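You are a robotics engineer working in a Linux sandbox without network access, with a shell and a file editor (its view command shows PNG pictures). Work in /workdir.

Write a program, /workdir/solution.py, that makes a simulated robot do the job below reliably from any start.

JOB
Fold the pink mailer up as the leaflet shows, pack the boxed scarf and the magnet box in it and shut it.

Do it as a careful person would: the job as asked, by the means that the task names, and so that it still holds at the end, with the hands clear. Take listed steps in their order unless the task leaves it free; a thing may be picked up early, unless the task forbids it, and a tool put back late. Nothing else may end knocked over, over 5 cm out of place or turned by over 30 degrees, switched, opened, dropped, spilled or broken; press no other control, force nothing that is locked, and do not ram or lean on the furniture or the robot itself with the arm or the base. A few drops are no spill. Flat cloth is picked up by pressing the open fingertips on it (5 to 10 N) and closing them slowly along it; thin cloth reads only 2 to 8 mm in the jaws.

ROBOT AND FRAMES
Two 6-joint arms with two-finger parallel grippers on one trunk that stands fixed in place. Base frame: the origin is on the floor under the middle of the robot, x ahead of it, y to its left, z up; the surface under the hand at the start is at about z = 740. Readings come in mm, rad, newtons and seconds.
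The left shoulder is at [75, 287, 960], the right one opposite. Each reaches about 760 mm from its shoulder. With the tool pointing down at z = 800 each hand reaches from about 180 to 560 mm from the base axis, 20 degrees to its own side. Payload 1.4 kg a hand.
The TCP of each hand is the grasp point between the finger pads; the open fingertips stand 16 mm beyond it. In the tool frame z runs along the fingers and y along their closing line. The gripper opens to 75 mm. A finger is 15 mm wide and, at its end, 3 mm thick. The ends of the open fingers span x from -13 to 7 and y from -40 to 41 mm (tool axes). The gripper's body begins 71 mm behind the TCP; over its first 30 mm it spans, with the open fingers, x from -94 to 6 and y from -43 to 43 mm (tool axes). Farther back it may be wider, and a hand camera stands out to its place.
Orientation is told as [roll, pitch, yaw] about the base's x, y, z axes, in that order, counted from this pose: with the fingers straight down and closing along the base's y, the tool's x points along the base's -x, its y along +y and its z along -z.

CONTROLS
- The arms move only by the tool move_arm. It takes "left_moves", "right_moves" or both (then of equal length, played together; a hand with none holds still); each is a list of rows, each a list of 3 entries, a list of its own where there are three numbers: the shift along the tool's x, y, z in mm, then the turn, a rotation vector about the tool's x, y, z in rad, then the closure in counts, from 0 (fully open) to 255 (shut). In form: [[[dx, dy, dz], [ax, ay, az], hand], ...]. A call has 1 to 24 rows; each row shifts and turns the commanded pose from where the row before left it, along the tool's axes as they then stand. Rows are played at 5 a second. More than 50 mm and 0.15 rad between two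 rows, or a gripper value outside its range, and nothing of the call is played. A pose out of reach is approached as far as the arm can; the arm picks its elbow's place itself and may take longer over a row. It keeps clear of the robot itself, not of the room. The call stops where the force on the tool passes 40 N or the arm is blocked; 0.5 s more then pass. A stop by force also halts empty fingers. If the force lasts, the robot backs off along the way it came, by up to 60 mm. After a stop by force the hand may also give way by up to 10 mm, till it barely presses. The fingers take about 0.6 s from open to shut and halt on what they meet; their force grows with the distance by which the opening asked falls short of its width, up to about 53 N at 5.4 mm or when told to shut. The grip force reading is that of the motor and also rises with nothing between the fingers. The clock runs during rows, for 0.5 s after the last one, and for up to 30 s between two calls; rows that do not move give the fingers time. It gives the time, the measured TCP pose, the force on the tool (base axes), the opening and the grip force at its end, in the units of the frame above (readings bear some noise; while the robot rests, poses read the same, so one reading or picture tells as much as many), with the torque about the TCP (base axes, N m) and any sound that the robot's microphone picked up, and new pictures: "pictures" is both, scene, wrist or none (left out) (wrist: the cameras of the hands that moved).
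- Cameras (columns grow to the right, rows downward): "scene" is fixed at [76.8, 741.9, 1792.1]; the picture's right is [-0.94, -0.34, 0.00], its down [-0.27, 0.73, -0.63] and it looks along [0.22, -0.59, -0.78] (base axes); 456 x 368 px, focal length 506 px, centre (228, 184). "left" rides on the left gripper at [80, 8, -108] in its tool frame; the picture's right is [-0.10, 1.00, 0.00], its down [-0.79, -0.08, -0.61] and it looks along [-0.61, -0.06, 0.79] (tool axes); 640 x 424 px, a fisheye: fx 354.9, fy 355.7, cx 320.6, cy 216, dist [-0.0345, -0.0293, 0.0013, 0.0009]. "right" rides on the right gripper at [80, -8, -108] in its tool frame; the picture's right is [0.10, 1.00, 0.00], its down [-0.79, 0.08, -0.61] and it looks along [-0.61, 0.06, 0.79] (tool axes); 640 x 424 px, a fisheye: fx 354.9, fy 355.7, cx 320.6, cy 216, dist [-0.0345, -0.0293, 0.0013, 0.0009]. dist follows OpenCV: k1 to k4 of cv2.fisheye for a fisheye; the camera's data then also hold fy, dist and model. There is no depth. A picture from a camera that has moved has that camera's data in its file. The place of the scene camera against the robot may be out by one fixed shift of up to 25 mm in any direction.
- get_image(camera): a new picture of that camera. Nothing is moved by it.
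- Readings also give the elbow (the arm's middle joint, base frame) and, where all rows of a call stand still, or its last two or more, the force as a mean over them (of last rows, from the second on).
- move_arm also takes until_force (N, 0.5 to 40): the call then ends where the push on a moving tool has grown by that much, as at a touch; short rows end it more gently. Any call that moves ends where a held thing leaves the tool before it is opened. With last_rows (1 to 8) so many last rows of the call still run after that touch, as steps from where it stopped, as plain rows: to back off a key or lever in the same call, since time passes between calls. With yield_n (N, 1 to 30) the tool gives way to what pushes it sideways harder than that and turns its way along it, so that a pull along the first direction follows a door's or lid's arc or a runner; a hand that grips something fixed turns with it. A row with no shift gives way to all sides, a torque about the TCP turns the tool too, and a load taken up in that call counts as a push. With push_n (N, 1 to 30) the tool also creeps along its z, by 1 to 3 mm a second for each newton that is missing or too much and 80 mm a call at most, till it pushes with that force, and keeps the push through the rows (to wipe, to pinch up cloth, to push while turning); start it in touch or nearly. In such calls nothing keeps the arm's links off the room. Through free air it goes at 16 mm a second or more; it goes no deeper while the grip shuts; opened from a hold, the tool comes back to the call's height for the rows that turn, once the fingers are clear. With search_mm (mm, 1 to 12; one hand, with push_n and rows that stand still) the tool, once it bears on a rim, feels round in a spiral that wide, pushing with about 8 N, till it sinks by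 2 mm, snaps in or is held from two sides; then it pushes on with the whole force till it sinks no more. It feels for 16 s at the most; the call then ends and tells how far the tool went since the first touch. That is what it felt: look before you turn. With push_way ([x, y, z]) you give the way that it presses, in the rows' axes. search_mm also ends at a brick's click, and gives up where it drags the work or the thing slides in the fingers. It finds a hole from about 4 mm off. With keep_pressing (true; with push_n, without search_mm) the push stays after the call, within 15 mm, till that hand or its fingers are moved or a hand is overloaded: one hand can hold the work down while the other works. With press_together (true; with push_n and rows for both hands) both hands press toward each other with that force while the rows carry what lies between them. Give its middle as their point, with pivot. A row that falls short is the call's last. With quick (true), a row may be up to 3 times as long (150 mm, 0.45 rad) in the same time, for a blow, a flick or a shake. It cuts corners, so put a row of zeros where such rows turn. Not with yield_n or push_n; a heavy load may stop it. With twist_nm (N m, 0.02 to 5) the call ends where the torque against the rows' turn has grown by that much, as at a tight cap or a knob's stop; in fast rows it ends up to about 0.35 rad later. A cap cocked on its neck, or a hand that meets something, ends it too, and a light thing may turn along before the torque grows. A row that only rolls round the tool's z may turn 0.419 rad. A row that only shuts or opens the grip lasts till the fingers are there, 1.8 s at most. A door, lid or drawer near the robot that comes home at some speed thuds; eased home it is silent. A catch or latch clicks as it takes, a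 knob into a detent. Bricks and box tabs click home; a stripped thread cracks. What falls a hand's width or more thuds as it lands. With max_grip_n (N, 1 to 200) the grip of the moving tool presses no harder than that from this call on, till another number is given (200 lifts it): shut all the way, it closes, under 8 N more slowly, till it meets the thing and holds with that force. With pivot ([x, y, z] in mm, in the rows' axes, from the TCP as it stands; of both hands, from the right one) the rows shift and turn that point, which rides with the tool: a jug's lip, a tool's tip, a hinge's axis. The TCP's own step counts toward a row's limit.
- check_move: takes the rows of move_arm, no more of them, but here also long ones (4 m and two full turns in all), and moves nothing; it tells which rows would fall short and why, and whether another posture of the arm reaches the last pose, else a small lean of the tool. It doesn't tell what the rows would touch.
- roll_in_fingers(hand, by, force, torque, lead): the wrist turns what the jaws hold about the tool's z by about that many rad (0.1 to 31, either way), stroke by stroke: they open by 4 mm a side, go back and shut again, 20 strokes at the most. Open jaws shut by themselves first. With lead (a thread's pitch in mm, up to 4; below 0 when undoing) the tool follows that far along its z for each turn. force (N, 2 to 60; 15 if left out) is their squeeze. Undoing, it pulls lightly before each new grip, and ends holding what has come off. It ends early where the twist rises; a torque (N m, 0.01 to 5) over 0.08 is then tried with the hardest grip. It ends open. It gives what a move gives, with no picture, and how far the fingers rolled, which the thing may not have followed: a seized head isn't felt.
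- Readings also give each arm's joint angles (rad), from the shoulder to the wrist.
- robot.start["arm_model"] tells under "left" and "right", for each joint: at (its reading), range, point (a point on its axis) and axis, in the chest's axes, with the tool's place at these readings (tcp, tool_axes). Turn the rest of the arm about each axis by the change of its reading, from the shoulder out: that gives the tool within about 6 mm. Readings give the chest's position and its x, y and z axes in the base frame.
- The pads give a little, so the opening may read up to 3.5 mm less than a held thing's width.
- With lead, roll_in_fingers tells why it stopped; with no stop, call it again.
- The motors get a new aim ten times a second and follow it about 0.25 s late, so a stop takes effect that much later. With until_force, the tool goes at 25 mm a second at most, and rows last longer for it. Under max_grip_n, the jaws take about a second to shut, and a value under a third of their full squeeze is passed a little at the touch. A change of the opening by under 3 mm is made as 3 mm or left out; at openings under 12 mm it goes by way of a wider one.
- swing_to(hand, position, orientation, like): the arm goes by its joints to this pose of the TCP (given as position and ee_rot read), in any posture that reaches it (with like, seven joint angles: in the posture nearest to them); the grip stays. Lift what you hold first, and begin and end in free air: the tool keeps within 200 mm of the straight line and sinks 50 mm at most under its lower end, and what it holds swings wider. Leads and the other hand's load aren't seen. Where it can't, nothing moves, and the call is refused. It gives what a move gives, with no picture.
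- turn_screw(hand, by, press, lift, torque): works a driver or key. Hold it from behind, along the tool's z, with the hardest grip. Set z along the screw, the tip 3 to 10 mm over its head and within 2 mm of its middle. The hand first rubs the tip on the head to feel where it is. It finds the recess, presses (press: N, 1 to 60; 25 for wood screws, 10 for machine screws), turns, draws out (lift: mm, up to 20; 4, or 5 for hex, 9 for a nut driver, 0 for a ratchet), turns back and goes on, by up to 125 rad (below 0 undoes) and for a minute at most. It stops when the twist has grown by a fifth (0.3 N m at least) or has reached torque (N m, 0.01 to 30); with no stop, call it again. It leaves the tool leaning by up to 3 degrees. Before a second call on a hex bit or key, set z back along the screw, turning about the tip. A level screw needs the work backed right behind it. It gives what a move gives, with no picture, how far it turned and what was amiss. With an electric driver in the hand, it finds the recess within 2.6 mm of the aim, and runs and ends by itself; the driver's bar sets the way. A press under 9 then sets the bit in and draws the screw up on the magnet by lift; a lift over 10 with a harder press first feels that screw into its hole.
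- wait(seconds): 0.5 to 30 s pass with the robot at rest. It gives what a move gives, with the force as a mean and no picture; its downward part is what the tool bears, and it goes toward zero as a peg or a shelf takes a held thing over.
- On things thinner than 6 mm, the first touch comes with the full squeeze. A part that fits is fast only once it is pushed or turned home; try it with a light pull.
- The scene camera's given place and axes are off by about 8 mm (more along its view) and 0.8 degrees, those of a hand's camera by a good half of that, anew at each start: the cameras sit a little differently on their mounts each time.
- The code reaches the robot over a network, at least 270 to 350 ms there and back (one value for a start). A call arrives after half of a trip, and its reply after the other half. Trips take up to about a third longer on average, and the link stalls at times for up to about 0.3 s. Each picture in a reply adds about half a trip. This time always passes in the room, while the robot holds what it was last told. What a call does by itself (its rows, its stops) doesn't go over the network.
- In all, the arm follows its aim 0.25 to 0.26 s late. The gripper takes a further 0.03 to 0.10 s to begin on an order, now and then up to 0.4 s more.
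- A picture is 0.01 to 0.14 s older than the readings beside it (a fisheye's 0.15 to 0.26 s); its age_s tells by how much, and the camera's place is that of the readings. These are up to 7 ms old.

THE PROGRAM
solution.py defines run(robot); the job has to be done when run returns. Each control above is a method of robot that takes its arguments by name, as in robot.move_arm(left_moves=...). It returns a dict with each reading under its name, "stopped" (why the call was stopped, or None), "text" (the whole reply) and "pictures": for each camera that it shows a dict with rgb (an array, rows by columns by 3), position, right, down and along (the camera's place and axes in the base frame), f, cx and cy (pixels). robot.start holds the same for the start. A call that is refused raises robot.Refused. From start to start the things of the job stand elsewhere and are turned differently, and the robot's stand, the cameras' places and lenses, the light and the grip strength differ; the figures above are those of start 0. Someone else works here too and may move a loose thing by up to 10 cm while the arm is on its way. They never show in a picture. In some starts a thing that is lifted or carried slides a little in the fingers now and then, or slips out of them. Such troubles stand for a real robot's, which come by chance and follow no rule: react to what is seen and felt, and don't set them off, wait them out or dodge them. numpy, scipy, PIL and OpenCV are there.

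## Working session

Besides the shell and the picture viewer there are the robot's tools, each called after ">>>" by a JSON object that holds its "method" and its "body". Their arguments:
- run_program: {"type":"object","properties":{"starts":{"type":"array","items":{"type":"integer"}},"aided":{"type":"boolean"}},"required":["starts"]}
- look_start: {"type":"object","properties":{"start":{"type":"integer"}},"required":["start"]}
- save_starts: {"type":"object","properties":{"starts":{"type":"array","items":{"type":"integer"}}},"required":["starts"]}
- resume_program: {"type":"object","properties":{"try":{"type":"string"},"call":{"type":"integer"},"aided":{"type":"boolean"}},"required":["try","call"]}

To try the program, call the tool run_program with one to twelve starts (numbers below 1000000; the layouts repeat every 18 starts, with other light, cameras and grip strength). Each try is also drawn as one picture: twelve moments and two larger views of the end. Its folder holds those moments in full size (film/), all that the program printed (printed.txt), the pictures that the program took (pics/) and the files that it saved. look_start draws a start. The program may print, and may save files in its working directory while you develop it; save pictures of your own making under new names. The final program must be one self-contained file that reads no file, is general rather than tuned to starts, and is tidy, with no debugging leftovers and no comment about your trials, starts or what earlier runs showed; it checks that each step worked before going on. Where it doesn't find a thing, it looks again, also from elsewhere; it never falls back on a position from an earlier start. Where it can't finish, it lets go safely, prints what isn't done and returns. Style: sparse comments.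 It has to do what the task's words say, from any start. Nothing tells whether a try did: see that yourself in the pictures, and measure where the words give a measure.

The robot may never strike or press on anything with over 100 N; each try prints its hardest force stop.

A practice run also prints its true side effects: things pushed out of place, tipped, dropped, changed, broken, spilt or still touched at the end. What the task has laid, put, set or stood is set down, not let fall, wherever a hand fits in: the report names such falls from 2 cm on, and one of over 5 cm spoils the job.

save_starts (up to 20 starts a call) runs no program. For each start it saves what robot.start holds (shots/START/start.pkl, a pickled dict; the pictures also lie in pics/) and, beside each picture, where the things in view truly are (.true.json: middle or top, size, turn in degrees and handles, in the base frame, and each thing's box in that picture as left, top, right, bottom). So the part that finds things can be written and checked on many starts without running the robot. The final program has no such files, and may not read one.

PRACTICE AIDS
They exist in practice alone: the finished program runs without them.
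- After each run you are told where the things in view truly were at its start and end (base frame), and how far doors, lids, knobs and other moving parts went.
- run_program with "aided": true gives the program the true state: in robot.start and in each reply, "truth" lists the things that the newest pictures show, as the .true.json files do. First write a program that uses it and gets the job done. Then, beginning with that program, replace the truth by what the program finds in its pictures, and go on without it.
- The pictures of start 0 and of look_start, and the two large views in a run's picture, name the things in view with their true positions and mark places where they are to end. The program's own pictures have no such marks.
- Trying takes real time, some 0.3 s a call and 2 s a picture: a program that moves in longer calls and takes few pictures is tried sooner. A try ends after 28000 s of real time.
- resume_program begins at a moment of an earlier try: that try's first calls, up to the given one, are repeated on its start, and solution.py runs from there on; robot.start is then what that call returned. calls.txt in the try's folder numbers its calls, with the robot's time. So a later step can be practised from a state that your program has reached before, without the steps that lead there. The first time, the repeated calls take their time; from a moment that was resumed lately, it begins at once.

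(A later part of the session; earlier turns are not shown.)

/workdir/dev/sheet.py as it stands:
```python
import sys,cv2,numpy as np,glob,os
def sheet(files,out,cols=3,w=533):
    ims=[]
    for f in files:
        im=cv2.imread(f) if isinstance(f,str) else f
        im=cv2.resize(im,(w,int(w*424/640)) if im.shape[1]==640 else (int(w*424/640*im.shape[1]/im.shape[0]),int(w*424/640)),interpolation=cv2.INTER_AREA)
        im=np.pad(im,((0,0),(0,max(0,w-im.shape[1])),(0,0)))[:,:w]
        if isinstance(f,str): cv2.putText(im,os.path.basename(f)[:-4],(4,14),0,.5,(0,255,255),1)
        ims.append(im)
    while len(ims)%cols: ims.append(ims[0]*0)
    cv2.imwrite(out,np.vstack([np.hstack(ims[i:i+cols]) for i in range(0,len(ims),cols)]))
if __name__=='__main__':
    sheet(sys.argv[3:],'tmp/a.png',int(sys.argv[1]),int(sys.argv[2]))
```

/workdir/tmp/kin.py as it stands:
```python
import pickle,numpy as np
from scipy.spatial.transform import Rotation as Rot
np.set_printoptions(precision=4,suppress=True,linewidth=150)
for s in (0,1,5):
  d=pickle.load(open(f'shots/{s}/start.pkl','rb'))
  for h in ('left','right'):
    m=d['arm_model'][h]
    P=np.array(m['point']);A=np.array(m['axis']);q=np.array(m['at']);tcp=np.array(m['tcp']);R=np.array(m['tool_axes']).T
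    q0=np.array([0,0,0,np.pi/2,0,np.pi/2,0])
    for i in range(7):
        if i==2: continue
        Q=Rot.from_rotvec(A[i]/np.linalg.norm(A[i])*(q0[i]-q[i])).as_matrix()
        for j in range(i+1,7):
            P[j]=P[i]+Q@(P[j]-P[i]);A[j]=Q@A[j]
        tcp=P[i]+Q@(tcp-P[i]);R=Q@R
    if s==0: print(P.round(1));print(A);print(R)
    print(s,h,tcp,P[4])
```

```bash
cd /workdir && cat dev/kin.py dev/cam.py dev/model.py dev/base1.py
```

```text
import math
import numpy as np
import cv2
from scipy.spatial.transform import Rotation as Rot

R0 = np.diag([-1.0, 1.0, -1.0])
SIDE = {'left': 1, 'right': -1}
LIMITS = np.array([[-2.583, 3.019], [-1.536, 2.059], [0.035, 3.054],
                   [-1.536, 1.536], [0.035, 3.107], [-2.059, 2.059]])
FORE, FORE_UP = math.hypot(245, 60), math.atan2(60, 245)


def vec(*a):
    return np.array(a, float)


def unit(v):
    return np.asarray(v, float) / np.linalg.norm(v)


def rm(v):
    return cv2.Rodrigues(np.asarray(v, float))[0]


def rv(R):
    return Rot.from_matrix(R).as_rotvec()


def rx(deg):
    return rm([math.radians(deg), 0, 0])


def ry(deg):
    return rm([0, math.radians(deg), 0])


def rz(deg):
    return rm([0, 0, math.radians(deg)])


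def frame(R=np.eye(3), p=(0, 0, 0)):
    T = np.eye(4)
    T[:3, :3], T[:3, 3] = R, p
    return T


def inv(T):
    return frame(T[:3, :3].T, -T[:3, :3].T @ T[:3, 3])


def apply(T, pts):
    return np.asarray(pts, float) @ T[:3, :3].T + T[:3, 3]


def links(hand, q):
    """Shoulder, elbow, wrist and wrist-centre points and the tool's pose at these joint angles."""
    s = SIDE[hand]
    R = rm([0, 0, -s * q[0]])
    shoulder = vec(60, 300 * s, 960) + R @ [20, 0, 0]
    R = R @ rm([0, q[1], 0])
    elbow = shoulder + R @ [0, 0, 264]
    R = R @ rm([0, q[2] - math.pi / 2, 0])
    wrist = elbow + R @ [245, 0, 60]
    R = R @ rm([0, q[3], 0])
    centre = wrist + R @ [74, 0, 0]
    R = R @ rm([0, 0, s * (q[4] - math.pi / 2)]) @ rm([-s * q[5], 0, 0]) @ ry(90)
    return shoulder, elbow, wrist, centre, frame(R, centre + R @ [44, 0, 166.3])


def joints(hand, T):
    """Joint angles for a tool pose and their least distance from a limit (below 0: out of reach)."""
    s = SIDE[hand]
    R = T[:3, :3]
    w = T[:3, 3] - R @ [44, 0, 166.3] - [60, 300 * s, 960]
    az = math.atan2(w[1], w[0])
    L = rm([0, 0, -az]) @ R
    z = L[:, 2]
    pitch = math.atan2(-z[2], z[0])
    yaw = math.asin(np.clip(z[1], -1, 1))
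    x = (rm([0, pitch, 0]) @ rm([0, 0, yaw])).T @ L[:, 0]
    roll = math.atan2(x[1], -x[2])
    r = math.hypot(w[0], w[1]) - 20 - 74 * math.cos(pitch)
    h = w[2] + 74 * math.sin(pitch)
    d = math.hypot(r, h)
    c = (d * d - 264 ** 2 - FORE ** 2) / (2 * 264 * FORE)
    bend = math.acos(np.clip(c, -1, 1))
    q1 = math.atan2(r, h) - math.atan2(FORE * math.sin(bend), 264 + FORE * math.cos(bend))
    q2 = bend + FORE_UP
    q = vec(-s * az, q1, q2, pitch - q1 - q2 + math.pi / 2, math.pi / 2 + s * yaw, -s * roll)
    slack = min((q - LIMITS[:, 0]).min(), (LIMITS[:, 1] - q).min(), (508 - d) / 100)
    return q, slack


class View:
    """A picture with its lens and its place as the robot reads it."""

    def __init__(self, pic):
        self.rgb = np.asarray(pic['rgb'])
        self.f = vec(pic['f'], pic.get('fy', pic['f']))
        self.c = vec(pic['cx'], pic['cy'])
        self.dist = pic.get('dist') if pic.get('model') == 'fisheye' else None
        u, _, vt = np.linalg.svd(np.c_[pic['right'], pic['down'], pic['along']])
        self.pose = frame(u @ vt, pic['position'])

    def bend(self, t):
        k, u = self.dist, t * t
        return t * (1 + u * (k[0] + u * (k[1] + u * (k[2] + u * k[3]))))

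    def project(self, p):
        if self.dist is None:
            return p[..., :2] / np.maximum(p[..., 2:], 1) * self.f + self.c
        r = np.hypot(p[..., 0], p[..., 1]) + 1e-9
        t = np.minimum(np.arctan2(r, p[..., 2]), 1.45)
        return p[..., :2] * (self.bend(t) / r)[..., None] * self.f + self.c

    def rays(self, px):
        m = (np.asarray(px, float) - self.c) / self.f
        if self.dist is None:
            d = np.concatenate([m, np.ones_like(m[..., :1])], -1)
            return d / np.linalg.norm(d, axis=-1, keepdims=True)
        r = np.hypot(m[..., 0], m[..., 1]) + 1e-9
        grid = np.linspace(0, 1.45, 600)
        t = np.interp(r, self.bend(grid), grid)
        return np.concatenate([m * (np.sin(t) / r)[..., None], np.cos(t)[..., None]], -1)


# The mailer's die line in its own frame: origin under the middle of the floor panel, x toward the lid.
CARD = 2.7
TABLE = 740.0
WALL_X, WALL_Y, WALL_H, TOP_W, INNER_H = 54.0, 88.0, 61.3, 7.0, 58.4
EAR_Y, WING_Y, LID_L, TUCK_L = 85.3, 77.5, 104.4, 54.3


def die_line():
    """name: (parent, point on the crease, crease axis, outline); a third number 1 starts a cut edge."""
    notch = [(-114.3 + 10.5 * math.sin(a), -10.5 * math.cos(a), 1) for a in np.linspace(0, math.pi, 7)]
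    corner = [(259, 71.6, 1), (266.5, 67.3, 1), (272, 61, 1), (274, 55, 1)]
    panels = {
        'floor': (None, (0, 0), (1, 0), [(-54, -88, 0), (54, -88, 0), (54, 88, 0), (-54, 88, 0)]),
        'front': ('floor', (-54, 0), (0, 1),
                  [(-54, -85.3, 0), (-54, 85.3, 0), (-114.3, 85.3, 1)] + notch[::-1] + [(-114.3, -85.3, 0)]),
        'back': ('floor', (54, 0), (0, -1), [(54, -85.3, 0), (115.3, -85.3, 0), (115.3, 85.3, 0), (54, 85.3, 0)]),
        'lid': ('back', (115.3, 0), (0, -1), [(115.3, -77.5, 0), (219.7, -77.5, 0), (219.7, 77.5, 0), (115.3, 77.5, 0)]),
        'tuck': ('lid', (219.7, 0), (0, -1),
                 [(219.7, -72.3, 1)] + [(x, -y, c) for x, y, c in corner] + corner[::-1] + [(219.7, 72.3, 0)])}
    half = {
        'fear': ('front', 85.3, [(-57, 85.3, 1), (-57, 130.5, 1), (-61, 134.5, 1), (-96.5, 134.5, 1), (-110.8, 110, 1),
                                 (-112.5, 85.3, 0)]),
        'bear': ('back', 85.3, [(57, 85.3, 1), (57, 130.5, 1), (61, 134.5, 1), (97.2, 134.5, 1), (111.3, 110, 1),
                                (112.8, 85.3, 0)]),
        'outer': ('floor', 88, [(-55.3, 88, 1), (-55.3, 149.3, 0), (55.3, 149.3, 1), (55.3, 88, 0)]),
        'top': ('outer', 149.3, [(-51.4, 149.3, 1), (-51.1, 156.3, 0), (51.1, 156.3, 1), (51.4, 149.3, 0)]),
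        'inner': ('top', 156.3, [(-51.1, 156.3, 1), (-48.3, 214.7, 1), (-39, 214.7, 0), (-17, 214.7, 1), (17, 214.7, 0),
                                 (39, 214.7, 1), (48.3, 214.7, 1), (51.1, 156.3, 0)]),
        'wing': ('lid', 77.5, [(117.3, 77.5, 0), (119.7, 88.3, 1), (125.2, 98.6, 1), (136, 110.5, 1), (149.4, 121, 1),
                               (161.8, 128.7, 1), (194.5, 128.7, 1), (212.6, 77.5, 0)])}
    for s in (1, -1):
        for name, (parent, y, outline) in half.items():
            panels[part(name, s)] = (part(parent, s) if parent in half else parent, (0, s * y), (s, 0),
                                     [(a, s * b, c) for a, b, c in outline])
    return panels


def part(name, s):
    return name + ('L' if s > 0 else 'R')


PANELS = die_line()
CREASES = [n for n in PANELS if n != 'floor']


def fold(angles):
    """Each panel's move from the flat blank to these crease angles (degrees)."""
    out = {'floor': np.eye(4)}
    for name in CREASES:
        parent, at, axis, _ = PANELS[name]
        R, p = rm(vec(*axis, 0) * math.radians(angles.get(name, 0))), vec(*at, CARD / 2)
        out[name] = out[parent] @ frame(R, p - R @ p)
    return out


def edge_samples(pitch=4.0):
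    """Points along the cut edges with their outward normals, by panel."""
    out = {}
    for name, (_, _, _, outline) in PANELS.items():
        loops = [(np.array(outline, float), 1)]
        if name == 'floor':
            loops = [(vec((17.6 * a, 79.3 * b, 1), (38.9 * a, 79.3 * b, 1), (38.9 * a, 83.5 * b, 1),
                          (17.6 * a, 83.5 * b, 1)), -1) for a in (1, -1) for b in (1, -1)]
        rows = []
        for loop, sense in loops:
            nxt = np.roll(loop, -1, 0)
            sense *= np.sign((loop[:, 0] * nxt[:, 1] - loop[:, 1] * nxt[:, 0]).sum())
            for a, b in zip(loop, nxt):
                d = b[:2] - a[:2]
                n = max(1, round(np.linalg.norm(d) / pitch))
                if a[2]:
                    rows += [[*(a[:2] + d * (k + .5) / n), *(unit([d[1], -d[0]]) * sense)] for k in range(n)]
        if rows:
            out[name] = np.array(rows)
    return out
import pickle
np.set_printoptions(precision=1,suppress=True,linewidth=150)
def tool(p, z, x):
    z=unit(z); x=unit(np.asarray(x,float)-np.dot(x,z)*z)
    return frame(np.c_[x,np.cross(z,x),z],p)
DOWN=vec(0,0,-1)
class Bot:
    def __init__(s, robot):
        s.r=robot; s.last=robot.start; s.log=[]
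        s.cmd={h:s.meas(h) for h in SIDE}
        s.g={h:int(round(255*(1-robot.start[h+'_opening']/75))) for h in SIDE}
    def meas(s,h):
        return frame(Rot.from_euler('xyz',s.last[h+'_ee_rot']).as_matrix()@R0,s.last[h+'_position'])
    def play(s, paths, pictures='none', grips=None, quiet=False, still=0, **kw):
        N=max(len(p) for p in paths.values())+still
        rows={}
        for h,p in paths.items():
            p=list(p)+[p[-1]]*(N-len(p)); rows[h]=[]; c=s.cmd[h]
            for i,T in enumerate(p):
                if joints(h,T)[1]<0: print('UNREACH',h,T[:3,3],joints(h,T)); s.save(); raise SystemExit
                d=inv(c)@T; c=T
                g=grips[h][i] if grips and h in grips else s.g[h]
                rows[h].append([d[:3,3].tolist(),rv(d[:3,:3]).tolist(),int(g)])
            s.cmd[h]=c; s.g[h]=g
        for i in range(0,N,24):
            s.last=s.r.move_arm(**{h+'_moves':r[i:i+24] for h,r in rows.items()},pictures=pictures if i+24>=N else 'none',**kw)
            s.log.append((dict(s.cmd),s.last))
            extra=[l for l in s.last['text'].split('\n') if not l.startswith(('clock','left_','right_','chest','left joints','right joints','stops so far'))]
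            if extra: print('   !',extra)
            if s.last['stopped'] or 'out of reach' in s.last['text'] or 'push_n' in kw:
                for h in paths: s.cmd[h]=s.meas(h)
                break
        if not quiet:
          for h in paths:
            M=s.meas(h)
            print(len(s.log),h,'t',s.last['clock'],'p',M[:3,3],'err',M[:3,3]-s.cmd[h][:3,3],np.degrees(rv(M[:3,:3]@s.cmd[h][:3,:3].T)),'F',s.last[h+'_contact_force'],'o',s.last[h+'_opening'])
        return s.last
    def line(s,A,B,step=30,ang=0.12,n=1):
        w=rv(A[:3,:3].T@B[:3,:3]); d=B[:3,3]-A[:3,3]
        N=max(n,math.ceil(np.linalg.norm(d)/step),math.ceil(np.linalg.norm(w)/ang))
        return [frame(A[:3,:3]@rm(w*k/N),A[:3,3]+d*k/N) for k in range(1,N+1)]
    def jline(s,h,A,B):
        qa,qb=joints(h,A)[0],joints(h,B)[0]
        for N in range(1,100):
            P=[A]+[links(h,qa+(qb-qa)*k/N)[-1] for k in range(1,N+1)]
            if all(np.linalg.norm(a[:3,3]-b[:3,3])<35 and np.linalg.norm(rv(a[:3,:3].T@b[:3,:3]))<0.13 for a,b in zip(P,P[1:])): return P[1:]
    def go(s,left=None,right=None,step=30,n=1,g=None,**kw):
        paths={}
        for h,T in (('left',left),('right',right)):
            if T is None: continue
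            if g is not None: s.g[h]=g
            paths[h]=s.line(s.cmd[h],T,step,n=n)
            if min(joints(h,t)[1] for t in paths[h])<0: paths[h]=s.jline(h,s.cmd[h],T)
        return s.play(paths,**kw)
    def pic(s,c):
        r=s.r.get_image(camera=c); s.log.append((dict(s.cmd),{**s.last,**r})); return r
    def save(s): pickle.dump(s.log,open('log.pkl','wb'))
CAM={h:frame(np.c_[unit([-.1*s,1,0]),np.cross(unit([-.61,-.06*s,.79]),unit([-.1*s,1,0])),unit([-.61,-.06*s,.79])],[80,8*s,-108]) for h,s in SIDE.items()}
def view(h,target,frm,dist,up):
    z=-unit(frm); x=unit(np.cross(up,z)*-1); 
    C=frame(np.c_[x,np.cross(z,x),z],np.array(target)-z*dist)
    T=C@inv(CAM[h]); u,_,vt=np.linalg.svd(T[:3,:3]); T[:3,:3]=u@vt
    return T
```

```bash
cd /workdir && cat dev/track0.py dev/exp.py dev/ids.py dev/e10.py
```

```text
EDGES = edge_samples()
FINGER = [9.1, 1.44, -15.2, 6.0, -52, 21.4, -2.9, -32.8, 10.75, 0.15, -0.9, 0.55, 21.6]
def nominal(h):
    s=SIDE[h]; a=unit([-.6088,-.0596*s,.7911]); r=unit([-.0975*s,.9952,0]); r=unit(r-a*(r@a))
    return frame(np.c_[r,np.cross(a,r),a],[80,7.8*s+1,-107.5])
def finger_edges(o):
    x0,t0,z1,t1,z2,t2,x1,x2,zt,y2,y0,bias,t3=FINGER
    out=[]
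    for s in (1,-1):
        V=np.array([[x0,t3,-58],[x0,t2,z2],[x0,t1,z1],[x0,t0,zt],[x0,y0,zt],[x1,y0,zt],[x2,y2,-25]]); V[:,1]=(V[:,1]+o/2)*s
        for i,n in ((0,3),(1,14),(2,10),(3,1),(4,4),(5,14)):
            if i>=4 and o<30: continue
            for t in (np.arange(n)+1)/(n+1): out.append(np.r_[V[i]+t*(V[i+1]-V[i]),unit(V[i+1]-V[i])*s])
    return np.array(out)
def strip(img,a,n,u):
    P=(a[:,None]+n[:,None]*u[:,None]).astype('float32')
    return cv2.remap(img,P[...,0],P[...,1],cv2.INTER_LINEAR)
def mount(h,shots):
    from scipy.optimize import least_squares
    C=nominal(h); x=np.zeros(6)
    def cam(x): return frame(rm(x[:3]*.002)@C[:3,:3],C[:3,3]+x[3:])
    def proj(v,S,x):
        Ci=inv(cam(x)); a=v.project(apply(Ci,S[:,:3])); t=v.project(apply(Ci,S[:,:3]+S[:,3:]))-a
        t/=np.linalg.norm(t,axis=1)[:,None]; n=np.c_[-t[:,1],t[:,0]]; return a+n*FINGER[11],n
    D=[(v,finger_edges(o),cv2.GaussianBlur(v.rgb.astype('float32'),(0,0),.7)) for v,o in shots]
    for R in (26,14,8,5,3):
        H=[]
        for v,S,img in D:
            a,n=proj(v,S,x); u=np.arange(-R,R+.01,.25); g=strip(img,a,n,u); d=g[:,6:]-g[:,:-6]
            sc=np.linalg.norm(d,axis=-1)*(d.sum(-1)>0); H.append((a+n*u[3:-3][sc.argmax(1)][:,None],n,sc.max(1)>20))
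        f=lambda x:np.concatenate([((proj(v,S,x)[0]-b)*n).sum(1)*ok for (v,S,_),(b,n,ok) in zip(D,H)]+[x*.25])
        x=least_squares(f,x,loss='soft_l1',f_scale=R/8).x
    return cam(x)
def pinkness(v):
    im=cv2.GaussianBlur(v.rgb.astype('float32'),(0,0),.6); return im[...,0]-im[...,1]
def hidden(eye,P,F,own):
    hid=np.zeros(len(P),bool)
    for name,(_,_,_,ol) in PANELS.items():
        Ti=inv(F[name]); e=apply(Ti,eye)-[0,0,CARD/2]; Q=apply(Ti,P)-[0,0,CARD/2]
        t=e[2]/(e[2]-Q[:,2]+1e-9); X=e[:2]+(Q[:,:2]-e[:2])*t[:,None]
        c=(t>0)&(t<.99)&(own!=name)
        poly=np.array(ol)[:,:2]; a,b=poly,np.roll(poly,-1,0)
        cross=((a[:,1]>X[:,None,1])!=(b[:,1]>X[:,None,1]))&(X[:,None,0]<a[:,0]+(X[:,None,1]-a[:,1])*(b[:,0]-a[:,0])/(b[:,1]-a[:,1]+1e-12))
        hid|=c&(cross.sum(1)%2==1)
    return hid
def fit(v,C,angles={},only=None,reach=(30,16,8,4,3)):
    """camera pose in the mailer frame"""
    img=pinkness(v); F=fold(angles); C0=C.copy()
    P=[];N=[];own=[]
    for name,E in EDGES.items():
        if only is not None and name not in only: continue
        up=apply(inv(F[name]),C[:3,3])[2]>CARD/2
        P.append(apply(F[name],np.c_[E[:,:2],np.full(len(E),CARD*up)])); N.append(np.c_[E[:,2:],E[:,0]*0]@F[name][:3,:3].T); own+=[name]*len(E)
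    P=np.vstack(P);N=np.vstack(N);own=np.array(own)
    ok=~hidden(C[:3,3],P,F,own); P,N=P[ok],N[ok]
    dark=cv2.dilate(cv2.morphologyEx((v.rgb.max(-1)<85).astype('uint8'),cv2.MORPH_OPEN,np.ones((7,7))),np.ones((7,7))).astype('float32')
    def upd(C,x): return frame(rm(x[:3]*.003)@C[:3,:3],C[:3,3]+x[3:])
    for R in reach:
      for rep in range(2):
        Ci=inv(C); a=v.project(apply(Ci,P)); nn=v.project(apply(Ci,P+N))-a
        F3=np.cross(N,P-C[:3,3]); 
        t=v.project(apply(Ci,P+np.cross(N,[0,0,1.])+1e-6))-a; t/=np.linalg.norm(t,axis=1)[:,None]+1e-9
        n=np.c_[-t[:,1],t[:,0]]; n*=np.sign((n*nn).sum(1))[:,None]
        u=np.arange(-R,R+.01,.5); g=strip(img,a,n,u); d=g[:,:-4]-g[:,4:]
        d=d*(strip(dark,a,n,u)[:,2:-2]<.1); sc=d*(1-.5*(u[2:-2]/R)**2)
        j=np.clip(sc.argmax(1),1,d.shape[1]-2); i=np.arange(len(a))
        sub=np.clip((d[i,j+1]-d[i,j-1])/(2*(2*d[i,j]-d[i,j+1]-d[i,j-1])+1e-6),-.5,.5)
        b=a+n*(u[2:-2][j]+sub*.5)[:,None]; H,W=img.shape
        ok=(d[i,j]>14)&(b[:,0]>4)&(b[:,0]<W-4)&(b[:,1]>4)&(b[:,1]<H-4)
        res=lambda C:((v.project(apply(inv(C),P[ok]))-b[ok])*n[ok]).sum(1)
        for k in range(4):
            r=res(C); J=np.array([(res(upd(C,e*.01))-r)/.01 for e in np.eye(6)]).T
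            w=1/(1+(r/(R/6))**2); e=np.r_[rv(C[:3,:3]@C0[:3,:3].T)/.003,C[:3,3]-C0[:3,3]]; L=.002*R*R/9
            C=upd(C,np.linalg.solve(J.T@(J*w[:,None])+L*np.eye(6),-J.T@(r*w)-L*e))
    r=res(C); return C,int((abs(r)<1).sum()),int(ok.sum())
def draw(v,C,angles={}):
    im=cv2.resize(v.rgb[...,::-1],None,fx=2,fy=2,interpolation=cv2.INTER_CUBIC); F=fold(angles)
    for name,(_,_,_,ol) in PANELS.items():
        ol=np.array(ol,float)[:,:2]; Q=np.concatenate([np.linspace(a,b,8) for a,b in zip(ol,np.roll(ol,-1,0))])
        up=apply(inv(F[name]),C[:3,3])[2]>CARD/2
        px=v.project(apply(inv(C)@F[name],np.c_[Q,np.full(len(Q),CARD*up)]))*2+.5
        cv2.polylines(im,[(px*16).astype('int32')],True,(255,0,0),1,cv2.LINE_AA,4)
    return im
TIP=vec(3,0,14.5)
def pose(tip,z,x,at=TIP):
    T=tool([0,0,0],z,x); T[:3,3]=np.array(tip,float)-T[:3,:3]@at; return T
def tilt(fx,fy): return unit([math.tan(math.radians(fx)),math.tan(math.radians(fy)),-1])
class X(Bot):
    def __init__(s,robot,state=None):
        super().__init__(robot); s.dq={h:np.zeros(6) for h in SIDE}; s.C={h:nominal(h) for h in SIDE}; s.ang={}
        for t in robot.start.get('truth',[]):
            if t['name']=='pink mailer': s.M=frame(rz(t['yaw']+90),[*t['centre'][:2],740])
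        if state: s.__dict__.update(pickle.loads(state))
    def q(s,h): return joints(h,s.meas(h))[0]
    def true(s,h): return inv(s.M)@links(h,s.q(h)+s.dq[h])[-1]
    def want(s,h): return inv(s.M)@links(h,joints(h,s.cmd[h])[0]+s.dq[h])[-1]
    def conv(s,h,T): return links(h,joints(h,s.M@T)[0]-s.dq[h])[-1]
    def look(s,h,only=None,reach=(30,16,8,4,3),pic=None):
        v=View(pic or s.pic(h)['pictures'][h]); s.truth()
        C,a,b=fit(v,s.true(h)@s.C[h],s.ang,only,reach); U=C@inv(s.C[h]); before=apply(s.true(h),TIP)
        if a>25: s.dq[h]=joints(h,s.M@U)[0]-s.q(h)
        print('  look',len(s.log),h,a,b,'tip',apply(U,TIP),'was',before,'dq',np.degrees(s.dq[h]))
        s.log[-1][1]['fit']=(h,C,s.C[h],s.M,dict(s.ang))
        cv2.imwrite(f'fit{len(s.log):03d}{h[0]}.jpg',draw(v,C,s.ang)); return v
    def truth(s):
        r=s.log[-1][1]; o={}
        N={'front wall':'front','back wall':'back','lid':'lid','tuck flap':'tuck'}
        for a,b in (('left','L'),('right','R')): N.update({a+' '+k:v+b for k,v in (('front ear','fear'),('back ear','bear'),('outer wall','outer'),('wall top','top'),('inner wall','inner'),('lid wing','wing'))})
        for t in r.get('truth',[]):
            if 'now' in t: s.ang[N[t['name'][12:]]]=t['now']
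            if t['name']=='pink mailer': s.M=frame(rz(t['yaw']+90),[*t['centre'][:2],740]); o=(t['centre'],t['yaw'],t['tilt'])
        print('    truth',{k:v for k,v in s.ang.items() if abs(v)>.6},o)
    def to(s,left=None,right=None,**kw):
        r=s.go(left=None if left is None else s.conv('left',left),right=None if right is None else s.conv('right',right),**kw); return r
    def along(s,h,Ts,**kw):
        P=[];c=s.cmd[h]
        for T in Ts: U=s.conv(h,T); P+=s.line(c,U); c=U
        return s.play({h:P},**kw)
    def calib(s):
        P={h:pose([-30,70*SIDE[h],110],tilt(10,-15*SIDE[h]),[-1,0,0]) for h in SIDE}
        P={h:pose([-30,110*SIDE[h],110],tilt(10,-15*SIDE[h]),[-1,0,0]) for h in SIDE}
        r1=s.to(**P,pictures='wrist',g=0); r2=s.to(**P,g=255,n=5,pictures='wrist')
        for h in SIDE:
            s.C[h]=mount(h,[(View(r['pictures'][h]),r[h+'_opening']) for r in (r1,r2)]); print(h,'mount',s.C[h][:3,3])
            s.look(h,reach=(50,30,16,8,4,3),pic=r2['pictures'][h])
    def state(s):
        pickle.dump({k:getattr(s,k) for k in ('dq','C','M','ang','cmd','g')},open(f'state{len(s.log)}.pkl','wb'))
    def press(s,h,n,rows=5,**kw):
        way=(s.true(h)[:3,:3].T@DOWN).tolist()
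        return s.play({h:[s.cmd[h]]*rows},push_n=n,push_way=way,**kw)
IDS={(385, 270): 0, (508, 365): 1, (441, 331): 2, (455, 356): 3, (388, 288): 4, (502, 302): 5, (438, 378): 6, (431, 229): 7, (367, 272): 8, (460, 415): 9, (496, 217): 10, (449, 257): 11, (518, 343): 12, (505, 341): 13, (527, 293): 14, (498, 335): 15, (524, 275): 16, (457, 341): 17}
def start_id(robot):
    for t in robot.start["truth"]:
        if t["name"]=="boxed scarf": return IDS.get((int(t["centre"][0]),int(t["centre"][1])))
import sys
UP=vec(0,0,1)
def run(robot):
    keep=sys.stdout; sys.stdout=open('out.txt','w')
    b=Y(robot)
    try: {1:front,3:earB,15:earA}[start_id(robot)](b)
    except BaseException:
        import traceback; traceback.print_exc(file=keep,limit=-3)
    finally: b.save(); sys.stdout.close(); sys.stdout=keep
def pinch_pose(I,u,xdir,roll,o):
    c,s=math.cos(math.radians(roll)),math.sin(math.radians(roll))
    d=-u*c+UP*s; z=-UP*c-u*s
    return pose(I+d*o/2,z,xdir)
class Y(X):
    def tips(s,h,u):
        T=s.true(h); o=s.last[h+'_opening']
        return sorted([apply(T,TIP+[0,k*o/2,0]) for k in (1,-1)],key=lambda p:-p@u)
    def nudge(s,h,T,gain=1,**kw):
        dq=joints(h,s.conv(h,T))[0]-s.q(h)
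        return s.go(**{h:links(h,joints(h,s.cmd[h])[0]+gain*dq)[-1]},**kw)
    def settle(s,h,T,n=2):
        s.to(**{h:T},still=2)
        for i in range(n): s.nudge(h,T,still=2)
    def roll(s,h,u,deg,P,step=2.5,still=0,**kw):
        T=s.true(h); M=s.meas(h); op=s.last[h+'_opening']; k=1 if T[:3,1]@u>0 else -1
        piv=TIP+[0,k*op/2,0]; a=T[:3,:3].T@np.cross(-u,UP); n=math.ceil(abs(deg)/step); Q=[]
        for i in range(1,n+1):
            R=rm(a*math.radians(deg*i/n)); Q.append(M@frame(R,piv-R@piv))
        s.cmd[h]=M
        return s.play({h:Q},push_n=P,push_way=(T[:3,:3].T@DOWN).tolist(),still=still,**kw)
    def up(s,h,d=45):
        s.cmd[h]=s.meas(h); s.play({h:[frame(p=UP*d*k/3)@s.cmd[h] for k in (1,2,3)]},still=1)
    def pinch(s,h,E,u,xd,rolls,P=12,G=8,gap=4):
        I=E+u*(75-gap)+UP*2.7
        s.to(**{h:pinch_pose(I+UP*50,u,xd,-1.5,75)},g=0,max_grip_n=200)
        s.to(**{h:pinch_pose(I+UP*14,u,xd,-1.5,75)},still=2); s.look(h)
        for i in range(2): s.nudge(h,pinch_pose(I+UP*(9-4*i),u,xd,-1.5,75),still=2)
        s.press(h,P,rows=8); s.look(h)
        for i in range(3):
            a,c=s.tips(h,u); print('tips',a,c); d=a[2]-c[2]
            if 1<d<2.2: break
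            s.roll(h,u,math.degrees((d-1.6)/75),P,still=3); s.look(h)
        s.g[h]=75
        r=s.press(h,P,rows=5,max_grip_n=G); s.look(h); print('tips',*s.tips(h,u),'grip',r[h+'_grip_force'])
        for r in rolls:
            s.roll(h,u,r,P,step=2); s.look(h); print('tips',*s.tips(h,u),'grip',s.last[h+'_grip_force'])
        s.up(h,25); s.g[h]=0; s.play({h:[s.cmd[h]]*2},max_grip_n=200); s.up(h,30); s.look(h)
    def hold(s,h,at,z,xd,P=15,g=0):
        s.to(**{h:pose([*at,90],z,xd)},g=g); s.to(**{h:pose([*at,18],z,xd)},still=2); s.look(h)
        s.nudge(h,pose([*at,8],z,xd),still=1); s.press(h,P,rows=8,keep_pressing=True); s.look(h)
    def park(s,h): s.go(**{h:tool([330,250*SIDE[h],950],DOWN,[-1,0,0])})

def show(b,h='left',note=''):
    b.pic(h); b.truth(); print('   ',note,'tip',apply(b.true(h),TIP),'F',b.last[h+'_contact_force'])
def padlift(b,h,S,u,pre,stages,R=60):
    b.to(**{h:S(8,50)},g=0); b.to(**{h:S(6,14)},still=2); b.look(h)
    b.nudge(h,S(4,5),still=2); b.nudge(h,S(3,2),still=2); b.press(h,4,rows=5); b.look(h)
    print('tips',*b.tips(h,u))
    M=b.meas(h); w=b.M[:3,:3]
    b.play({h:[frame(p=w@u*pre*k/5)@M for k in range(1,6)]},push_n=4,push_way=(b.true(h)[:3,:3].T@DOWN).tolist(),still=1)
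    b.cmd[h]=M=frame(p=w@u*pre)@M
    for A in stages:
        b.play({h:[frame(p=w@(u*R*(1-math.cos(math.radians(a)))+UP*(R*math.sin(math.radians(a))+2)))@M for a in A]},still=1)
        show(b,h,'lift %d'%A[-1])

def cs(a): return math.cos(math.radians(a)),math.sin(math.radians(a))
def bend(b,name,arc,top,hold=0,later=0,h='left'):
    lo=max(int(b.ang[name])-20,8)
    b.along(h,[arc(a) for a in list(range(lo,top,10))+[top]],still=2); show(b,h,'top %d'%top)
    if hold: b.last=b.r.wait(seconds=hold); show(b,h,'held %d'%hold)
    b.along(h,[arc(a) for a in list(range(top-10,max(int(top*.35)-20,8),-10))+[max(int(top*.35)-20,8)]],still=1); show(b,h,'free')
    if later: b.last=b.r.wait(seconds=later); show(b,h,'later')
def ear0(b):
    b.calib(); b.park('left')
    b.hold('right',(-15,-62),tilt(0,33),[0,-1,0],P=20)
    u=vec(0,-1,0); z=tilt(10,-5); xd=vec(-1,-.15,0); at=vec(7,37.5,14.5)
    S=lambda d,h: pose([-85,134.5+d,h],z,xd,at=at)
    for pre in (18,22):
        padlift(b,'left',S,u,pre,(range(4,25,4),range(28,53,4)),R=49)
        b.to(left=S(10,50),still=1); b.look('left')
        if b.ang['fearL']>12: break
    else: raise SystemExit
    def arc(a,r=36):
        c,s=cs(a); t=np.interp(a,[30,170],[50,0])
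        return pose([-80,85.3+r*c+3*s,max(r*s-3*c+1.4,5)],tilt(10,-t),[-1,0,0])
    b.to(left=arc(30,90),g=255); b.settle('left',arc(3,70),1); b.look('left'); b.along('left',[arc(8,r) for r in (60,50,40,36)]); b.state()
    return arc
def earA(b):
    arc=ear0(b)
    for top,later in ((60,0),(90,15),(110,0),(130,0),(150,0),(175,15)): bend(b,'fearL',arc,top,later=later)
    P=lambda y,z,t=0: pose([-80,y,z],tilt(10,-t),[-1,0,0])
    b.along('left',[P(140,40,20),P(130,85),P(50,85),P(50,38)]); show(b)
    for back in (60,30,5):
        Q=lambda a: P(85.3+38*cs(a)[0]-3*cs(a)[1],38*cs(a)[1]+2+3*cs(a)[0],np.interp(a,[0,90],[-10,-5]))
        b.along('left',[Q(a) for a in range(130,back-1,-5)],still=2); show(b,note='back')
        b.along('left',[Q(a) for a in range(back,131,10)],still=2); show(b,note='free')
def earB(b):
    arc=ear0(b)
    for top,hold in ((95,0),(95,0),(95,3),(95,10),(95,30),(135,0),(135,20)): bend(b,'fearL',arc,top,hold=hold)
def front(b):
    b.calib(); b.park('left')
    b.hold('right',(15,-65),tilt(0,38),[0,-1,0],P=25)
    u=vec(1,0,0); z=tilt(5,-22); xd=vec(.15,1,0); at=vec(7,-37.5,14.5)
    S=lambda d,h: pose([-114.3-d,72,h],z,xd,at=at)
    for pre in (20,26):
        padlift(b,'left',S,u,pre,(range(3,22,3),range(24,52,3)))
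        b.to(left=S(10,62),still=1); b.look('left')
        if b.ang['front']>12: break
    else: return
    def arc(a,r=46):
        c,s=cs(a); t=np.interp(a,[30,170],[40,-5])
        return pose([-54-r*c-3*s,70,max(r*s-3*c+1.4,6)],tilt(t,-25),[0,1,0])
    b.to(left=arc(30,95),g=255); b.settle('left',arc(3,80),1); b.look('left'); b.along('left',[arc(8,r) for r in (70,60,50,46)]); b.state()
    for top in (60,90,120,150): bend(b,'front',arc,top)
```

View /workdir/start0/pics/000_scene.png

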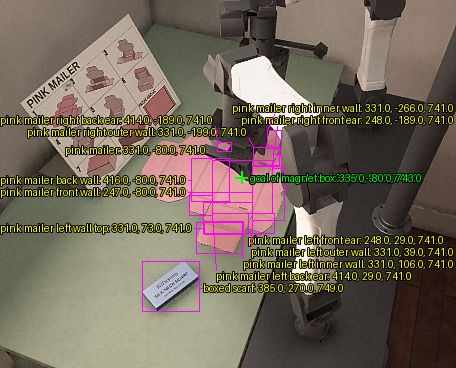

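```bash
cd /workdir && ls runs/012_start3 runs/012_start3/pics | head -80; ls tmp; cat shots/0/pics/000_scene.true.json 2>/dev/null | head -c 3000; ls shots/0 shots/0/pics
```

```text
runs/012_start3:
calls.txt
film
film.png
fit002l.jpg
fit002r.jpg
fit006r.jpg
fit009r.jpg
fit012l.jpg
fit016l.jpg
fit023l.jpg
fit027l.jpg
log.pkl
out.txt
pics
printed.txt
solution.py
state28.pkl

runs/012_start3/pics:
000_left.json
000_left.png
000_right.json
000_right.png
000_scene.json
000_scene.png
001_left.json
001_left.png
001_right.json
001_right.png
002_left.json
002_left.png
002_right.json
002_right.png
008_right.json
008_right.png
012_right.json
012_right.png
015_left.json
015_left.png
020_left.json
020_left.png
024_left.json
024_left.png
027_left.json
027_left.png
029_left.json
029_left.png
034_left.json
034_left.png
038_left.json
038_left.png
040_left.json
040_left.png
043_left.json
043_left.png
045_left.json
045_left.png
048_left.json
048_left.png
050_left.json
050_left.png
053_left.json
053_left.png
055_left.json
055_left.png
058_left.json
058_left.png
060_left.json
060_left.png
063_left.json
063_left.png
066_left.json
066_left.png
068_left.json
068_left.png
071_left.json
071_left.png
073_left.json
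073_left.png
a.png
b.png
ba.py
fing.py
fr.py
hand.py
kin.py
kp.py
poses003.pkl
scenes0.png
scenes1.png
t.py
{"time_s": 0.0, "things": [{"name": "pink mailer", "centre": [331.0, -80.0, 741.0], "size": [176.0, 108.0, 3.0], "yaw": -90.0, "tilt": 0, "foot_top_z": [740.0, 743.0], "box": [212, 160, 272, 213]}, {"name": "boxed scarf", "centre": [385.0, 270.0, 749.0], "size": [120.0, 54.0, 18.0], "yaw": -118.0, "tilt": 0, "foot_top_z": [740.0, 758.0], "box": [142, 261, 199, 311]}, {"name": "pink mailer inside", "top": [335.0, -80.0, 743.0], "size": [132.0, 81.0], "yaw": -90.0}, {"name": "magnet box", "centre": [381.0, -399.0, 748.0], "size": [72.0, 46.0, 16.0], "yaw": -89.0, "tilt": 0, "foot_top_z": [740.0, 756.0]}, {"name": "pink mailer right front ear", "centre": [248.0, -189.0, 741.0], "handles": [[252.0, -207.0, 741.0]], "moves": "turns", "axis": [-1.0, 0.0, 0.0], "pivot": [246.0, -165.0, 741.0], "now": -0.0, "shut_open": [90.0, 0.0], "box": [273, 154, 281, 168]}, {"name": "pink mailer left front ear", "centre": [248.0, 29.0, 741.0], "handles": [[252.0, 47.0, 741.0]], "moves": "turns", "axis": [1.0, 0.0, 0.0], "pivot": [246.0, 5.0, 741.0], "now": -0.0, "shut_open": [90.0, 0.0], "box": [248, 213, 274, 233]}, {"name": "pink mailer right outer wall", "centre": [331.0, -199.0, 741.0], "moves": "turns", "axis": [-1.0, 0.0, 0.0], "pivot": [331.0, -168.0, 741.0], "now": -0.0, "shut_open": [90.0, 0.0], "box": [253, 147, 279, 165]}, {"name": "pink mailer right wall top", "centre": [331.0, -233.0, 741.0], "moves": "turns", "axis": [-1.0, 0.0, 0.0], "pivot": [331.0, -229.0, 741.0], "now": 0.0, "shut_open": [90.0, 0.0]}, {"name": "pink mailer left wall top", "centre": [331.0, 73.0, 741.0], "moves": "turns", "axis": [1.0, 0.0, 0.0], "pivot": [331.0, 69.0, 741.0], "now": 0.0, "shut_open":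 [90.0, 0.0], "box": [204, 221, 243, 234]}, {"name": "pink mailer left outer wall", "centre": [331.0, 39.0, 741.0], "moves": "turns", "axis": [1.0, 0.0, 0.0], "pivot": [331.0, 8.0, 741.0], "now": -0.0, "shut_open": [90.0, 0.0], "box": [203, 202, 252, 233]}, {"name": "pink mailer left inner wall", "centre": [331.0, 106.0, 741.0], "handles": [[331.0, 129.0, 741.0]], "moves": "turns", "axis": [1.0, 0.0, 0.0], "pivot": [331.0, 76.0, 741.0], "now": 0.0, "shut_open": [90.0, 0.0], "box": [196, 222, 242, 253]}, {"name": "pink mailer front wall", "centre": [247.0, -80.0, 741.0], "moves": "turns", "axis": [0.0, 1.0, 0.0], "pivot": [277.0, -80.0, 741.0], "now": 0.0, "shut_open": [90.0, 0.0], "box": [252, 166, 284, 220]}, {"name": "pink mailer right inner wall", "centre": [331.0, -266.0, 741.0], "handles": [[331.0, -288.0, 741.0]], "moves": "turns", "axis": [-1.0, 0.0, 0.0], "pivot": [331.0, -236.0, 741.0], "now": 0.0, "shut_open": [90.0, 0.0], "box": [267, 130, 281, 148]}, {"name": "pink mailer right back ear", "centre": [414.0, -189.0, 741.0], "handles": [[410.0, -207.0, 741.0]], "moves": "turns", "axis": [-1.0, 0.0, 0.0], "pivot": [416.0, -165.0, 741.0], "now": 0.0, "shut_open": [90.0, 0.0], "box": [217, 142, 231, 151]}, {"name": "pink mailer back wall", "centre": [416.0, -80.0, 741.0], "moves":shots/0:
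pics
start.pkl

shots/0/pics:
000_left.json
000_left.png
000_left.true.json
000_right.json
000_right.png
000_right.true.json
000_scene.json
000_scene.png
000_scene.true.json
```

```bash
cd /workdir && python dev/sheet.py 2 640 runs/012_start3/pics/001_left.png runs/012_start3/pics/001_right.png runs/012_start3/pics/043_left.png runs/012_start3/pics/063_left.png && cat runs/012_start3/out.txt | head -60
```

```text
1 left t 3.5 p [397.9 136.7 864.4] err [-3.6  2.9  0.1] [ 0.7  0.2 -0.7] F [-5.0, 2.2, -0.6] o 75.0
1 right t 3.5 p [401.3 -93.7 865.5] err [-0.2  0.1  1.2] [-0.5  0.1 -0.4] F [1.4, 0.8, 0.6] o 75.0
2 left t 6.5 p [400.8 134.6 864.7] err [-0.7  0.8  0.4] [ 0.4 -0.2 -0.2] F [-1.1, 0.3, 0.0] o 0.0
2 right t 6.5 p [401.1 -93.9 865.2] err [-0.4 -0.1  0.9] [-0.4  0.2 -0.5] F [2.7, 1.4, 0.3] o 0.0
left mount [  76.8   13.3 -111.6]
    truth {} ([431.0, 20.0, 741.0], -90.0, 0)
  look 2 left 319 329 tip [-28.2 112.  108. ] was [-30.7 110.9 110.4] dq [ 1.2  0.1 -0.1 -0.5  3.  -1. ]
right mount [ 77.5  -5.1 -98.9]
    truth {} ([431.0, 20.0, 741.0], -90.0, 0)
  look 2 right 283 295 tip [ -29.8 -116.   106.7] was [ -30.4 -110.2  110.9] dq [-1.4  2.8 -3.2  3.7 -1.4 -0.1]
3 left t 9.4 p [333.3 245.9 948.9] err [ 3.3 -4.1 -1.1] [-0.7 -0.7  0.7] F [1.1, -0.9, -2.6] o 0.0
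4 right t 13.2 p [415.7 -42.7 851.4] err [ 2.3 -1.6  0.6] [-0.1 -0.  -1.8] F [-3.2, -2.5, 0.2] o 74.8
5 right t 15.0 p [414.4 -42.7 780.8] err [ 0.4 -2.   0.3] [-0.4  0.2 -0.6] F [-0.4, 0.8, 2.5] o 74.8
    truth {} ([431.0, 20.0, 741.0], -90.0, 0)
  look 6 right 246 253 tip [-15.7 -66.3  21.4] was [-14.7 -64.1  18.3] dq [-1.7  2.3 -3.3  4.8 -1.7 -0.4]
7 right t 16.9 p [414.7 -38.5 767.6] err [ 0.2 -2.1 -0.1] [-0.6  0.4 -0.6] F [-0.5, -0.9, 2.4] o 74.8
8 right t 19.4 p [415.3 -37.5 763. ] err [0. 0. 0.] [0. 0. 0.] F [-4.0, -5.9, 18.3] o 74.4
    truth {} ([432.0, 21.0, 741.0], -90.0, 0)
  look 9 right 226 233 tip [-14.2 -63.1   5.6] was [-15.8 -62.    3.1] dq [-2.   2.  -3.3  5.  -1.8 -0.4]
10 left t 22.2 p [351.3 132.3 813.5] err [-3.1  4.4  2.3] [ 0.9  0.9 -0.9] F [0.3, 0.2, 1.7] o 74.8
11 left t 23.9 p [354.2 128.  777.4] err [-0.3  2.1  2.1] [ 0.3 -0.  -0.3] F [0.9, 0.7, 2.2] o 74.8
    truth {} ([432.0, 22.0, 741.0], -90.0, 0)
  look 12 left 187 195 tip [-74.5 107.1  21.5] was [-75.8 105.5  21. ] dq [ 0.9 -0.  -0.1 -0.5  2.9 -1.2]
13 left t 25.9 p [353.  122.2 765.9] err [-0.3  0.9  2.3] [ 0.4 -0.2 -0.5] F [0.2, 0.3, 3.3] o 74.8
14 left t 27.4 p [352.6 123.1 762.4] err [-0.8  1.6  2. ] [ 0.5  0.1 -0.2] F [-4.1, 1.6, 2.4] o 74.8
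15 left t 29.3 p [352.6 123.4 761. ] err [0. 0. 0.] [0. 0. 0.] F [-4.5, 1.9, 8.3] o 74.8
    truth {} ([432.0, 22.0, 741.0], -90.0, 0)
  look 16 left 136 144 tip [-77.1 101.3   5.6] was [-76.2 102.4   5.1] dq [ 1.1 -0.1 -0.2 -0.3  2.9 -1.3]
tips [-71.4  64.5   9.6] [-82.8 138.    1.6]
17 left t 31.9 p [350.9 117.7 759. ] err [0. 0. 0.] [0. 0. 0.] F [-3.5, 6.2, 6.1] o 75.0
18 left t 34.2 p [350.3 113.7 776. ] err [-2.3 12.5 -6.9] [ 3.2  0.3 -0.8] F [1.9, 4.6, -4.7] o 75.0
    truth {'fearL': 18.8} ([432.0, 22.0, 741.0], -90.0, 0)
    lift 24 tip [-79.4  92.3  21. ] F [1.9, 4.6, -4.7]
20 left t 37.1 p [349.6 101.3 795.8] err [-3.  14.7 -5.8] [ 3.9  0.3 -1. ] F [1.0, 5.0, -0.2] o 75.0
    truth {'fearL': 46.5} ([432.0, 22.0, 741.0], -89.0, 0)
    lift 52 tip [-78.8  81.3  40.9] F [1.0, 5.0, -0.2]
22 left t 39.1 p [352.  128.8 806.5] err [-0.2 -0.2 -3.6] [-0.1  0.4  0.8] F [5.3, -2.0, -2.4] o 74.8
    truth {'fearL': 20.0} ([432.0, 22.0, 741.0], -89.0, 0)
  look 23 left 266 272 tip [-76.9 107.4  49.7] was [-75.9 108.1  51.2] dq [ 1.3  0.   0.1 -0.6  3.1 -0.4]
24 left t 42.0 p [353.8 198.2 794.3] err [ 2.4  0.9 -6.8] [1.3 0.3 1.3] F [-3.0, -2.1, 3.0] o 0.0
25 left t 43.7 p [352.6 187.8 758.9] err [ 1.2 -0.2 -3.4] [-0.2 -0.5  0.2] F [-0.1, 0.9, 3.3] o 0.0
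26 left t 45.1 p [351.2 186.5 761. ] err [ 1.  -1.7 -4.7] [-0.5 -0.7  0.1] F [1.0, 1.4, -5.4] o 0.0
    truth {'fearL': 20.0} ([432.0, 22.0, 741.0], -89.0, 0)
  look 27 left 180 184 tip [-78.6 152.1   5. ] was [-80.2 153.8   3.8] dq [ 1.4 -0.4  0.9 -2.5  2.8  0.7]
28 left t 47.4 p [348.6 154.5 758.9] err [-1.6 -1.6 -1.5] [-0.9 -0.3 -0.2] F [1.3, 1.1, 0.5] o 0.0
29 left t 50.7 p [349.9 114.1 790.9] err [ 1.8 -1.  -3.2] [-0.5 -0.5 -0.3] F [0.8, 1.5, -3.7] o 0.0
    truth {'fearL': 91.7} ([433.0, 23.0, 741.0], -89.0, 0)
    top 95 tip [-79.2  83.   34.4] F [0.8, 1.5, -3.7]
31 left t 54.1 p [351.1 155.  759. ] err [-0.1 -1.8 -3.1] [0.1 0.3 0.7] F [-2.8, -1.1, 2.6] o 0.0
    truth {'fearL': 47.7} ([433.0, 23.0, 741.0], -89.0, 0)
    free tip [-80.  119.2   3.7] F [-2.8, -1.1, 2.6]
33 left t 57.5 p [349.7 114.6 790.7] err [ 0.6 -1.4 -3.4] [-0.6 -0.5 -0.4] F [1.1, 0.7, -3.5] o 0.0
    truth {'fearL': 91.7} ([433.0, 23.0, 741.0], -89.0, 0)
    top 95 tip [-79.4  83.5  34.2] F [1.1, 0.7, -3.5]
35 left t 60.9 p [350.2 155.3 759.1] err [-1.  -1.5 -3. ] [0.2 0.3 0.5] F [-3.4, -1.5, 3.6] o 0.0
    truth {'fearL': 49.8} ([433.0, 23.0, 741.0], -89.0, 0)
    free tip [-81.  119.6   3.7] F [-3.4, -1.5, 3.6]
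37 left t 64.3 p [349.2 115.  790.2] err [ 0.1 -1.  -3.9] [-0.4 -0.7 -0.4] F [0.9, 1.1, -3.9] o 0.0
    truth {'fearL': 91.2} ([433.0, 23.0, 741.0], -89.0, 0)
    top 95 tip [-79.8  84.   33.7] F [0.9, 1.1, -3.9]
```

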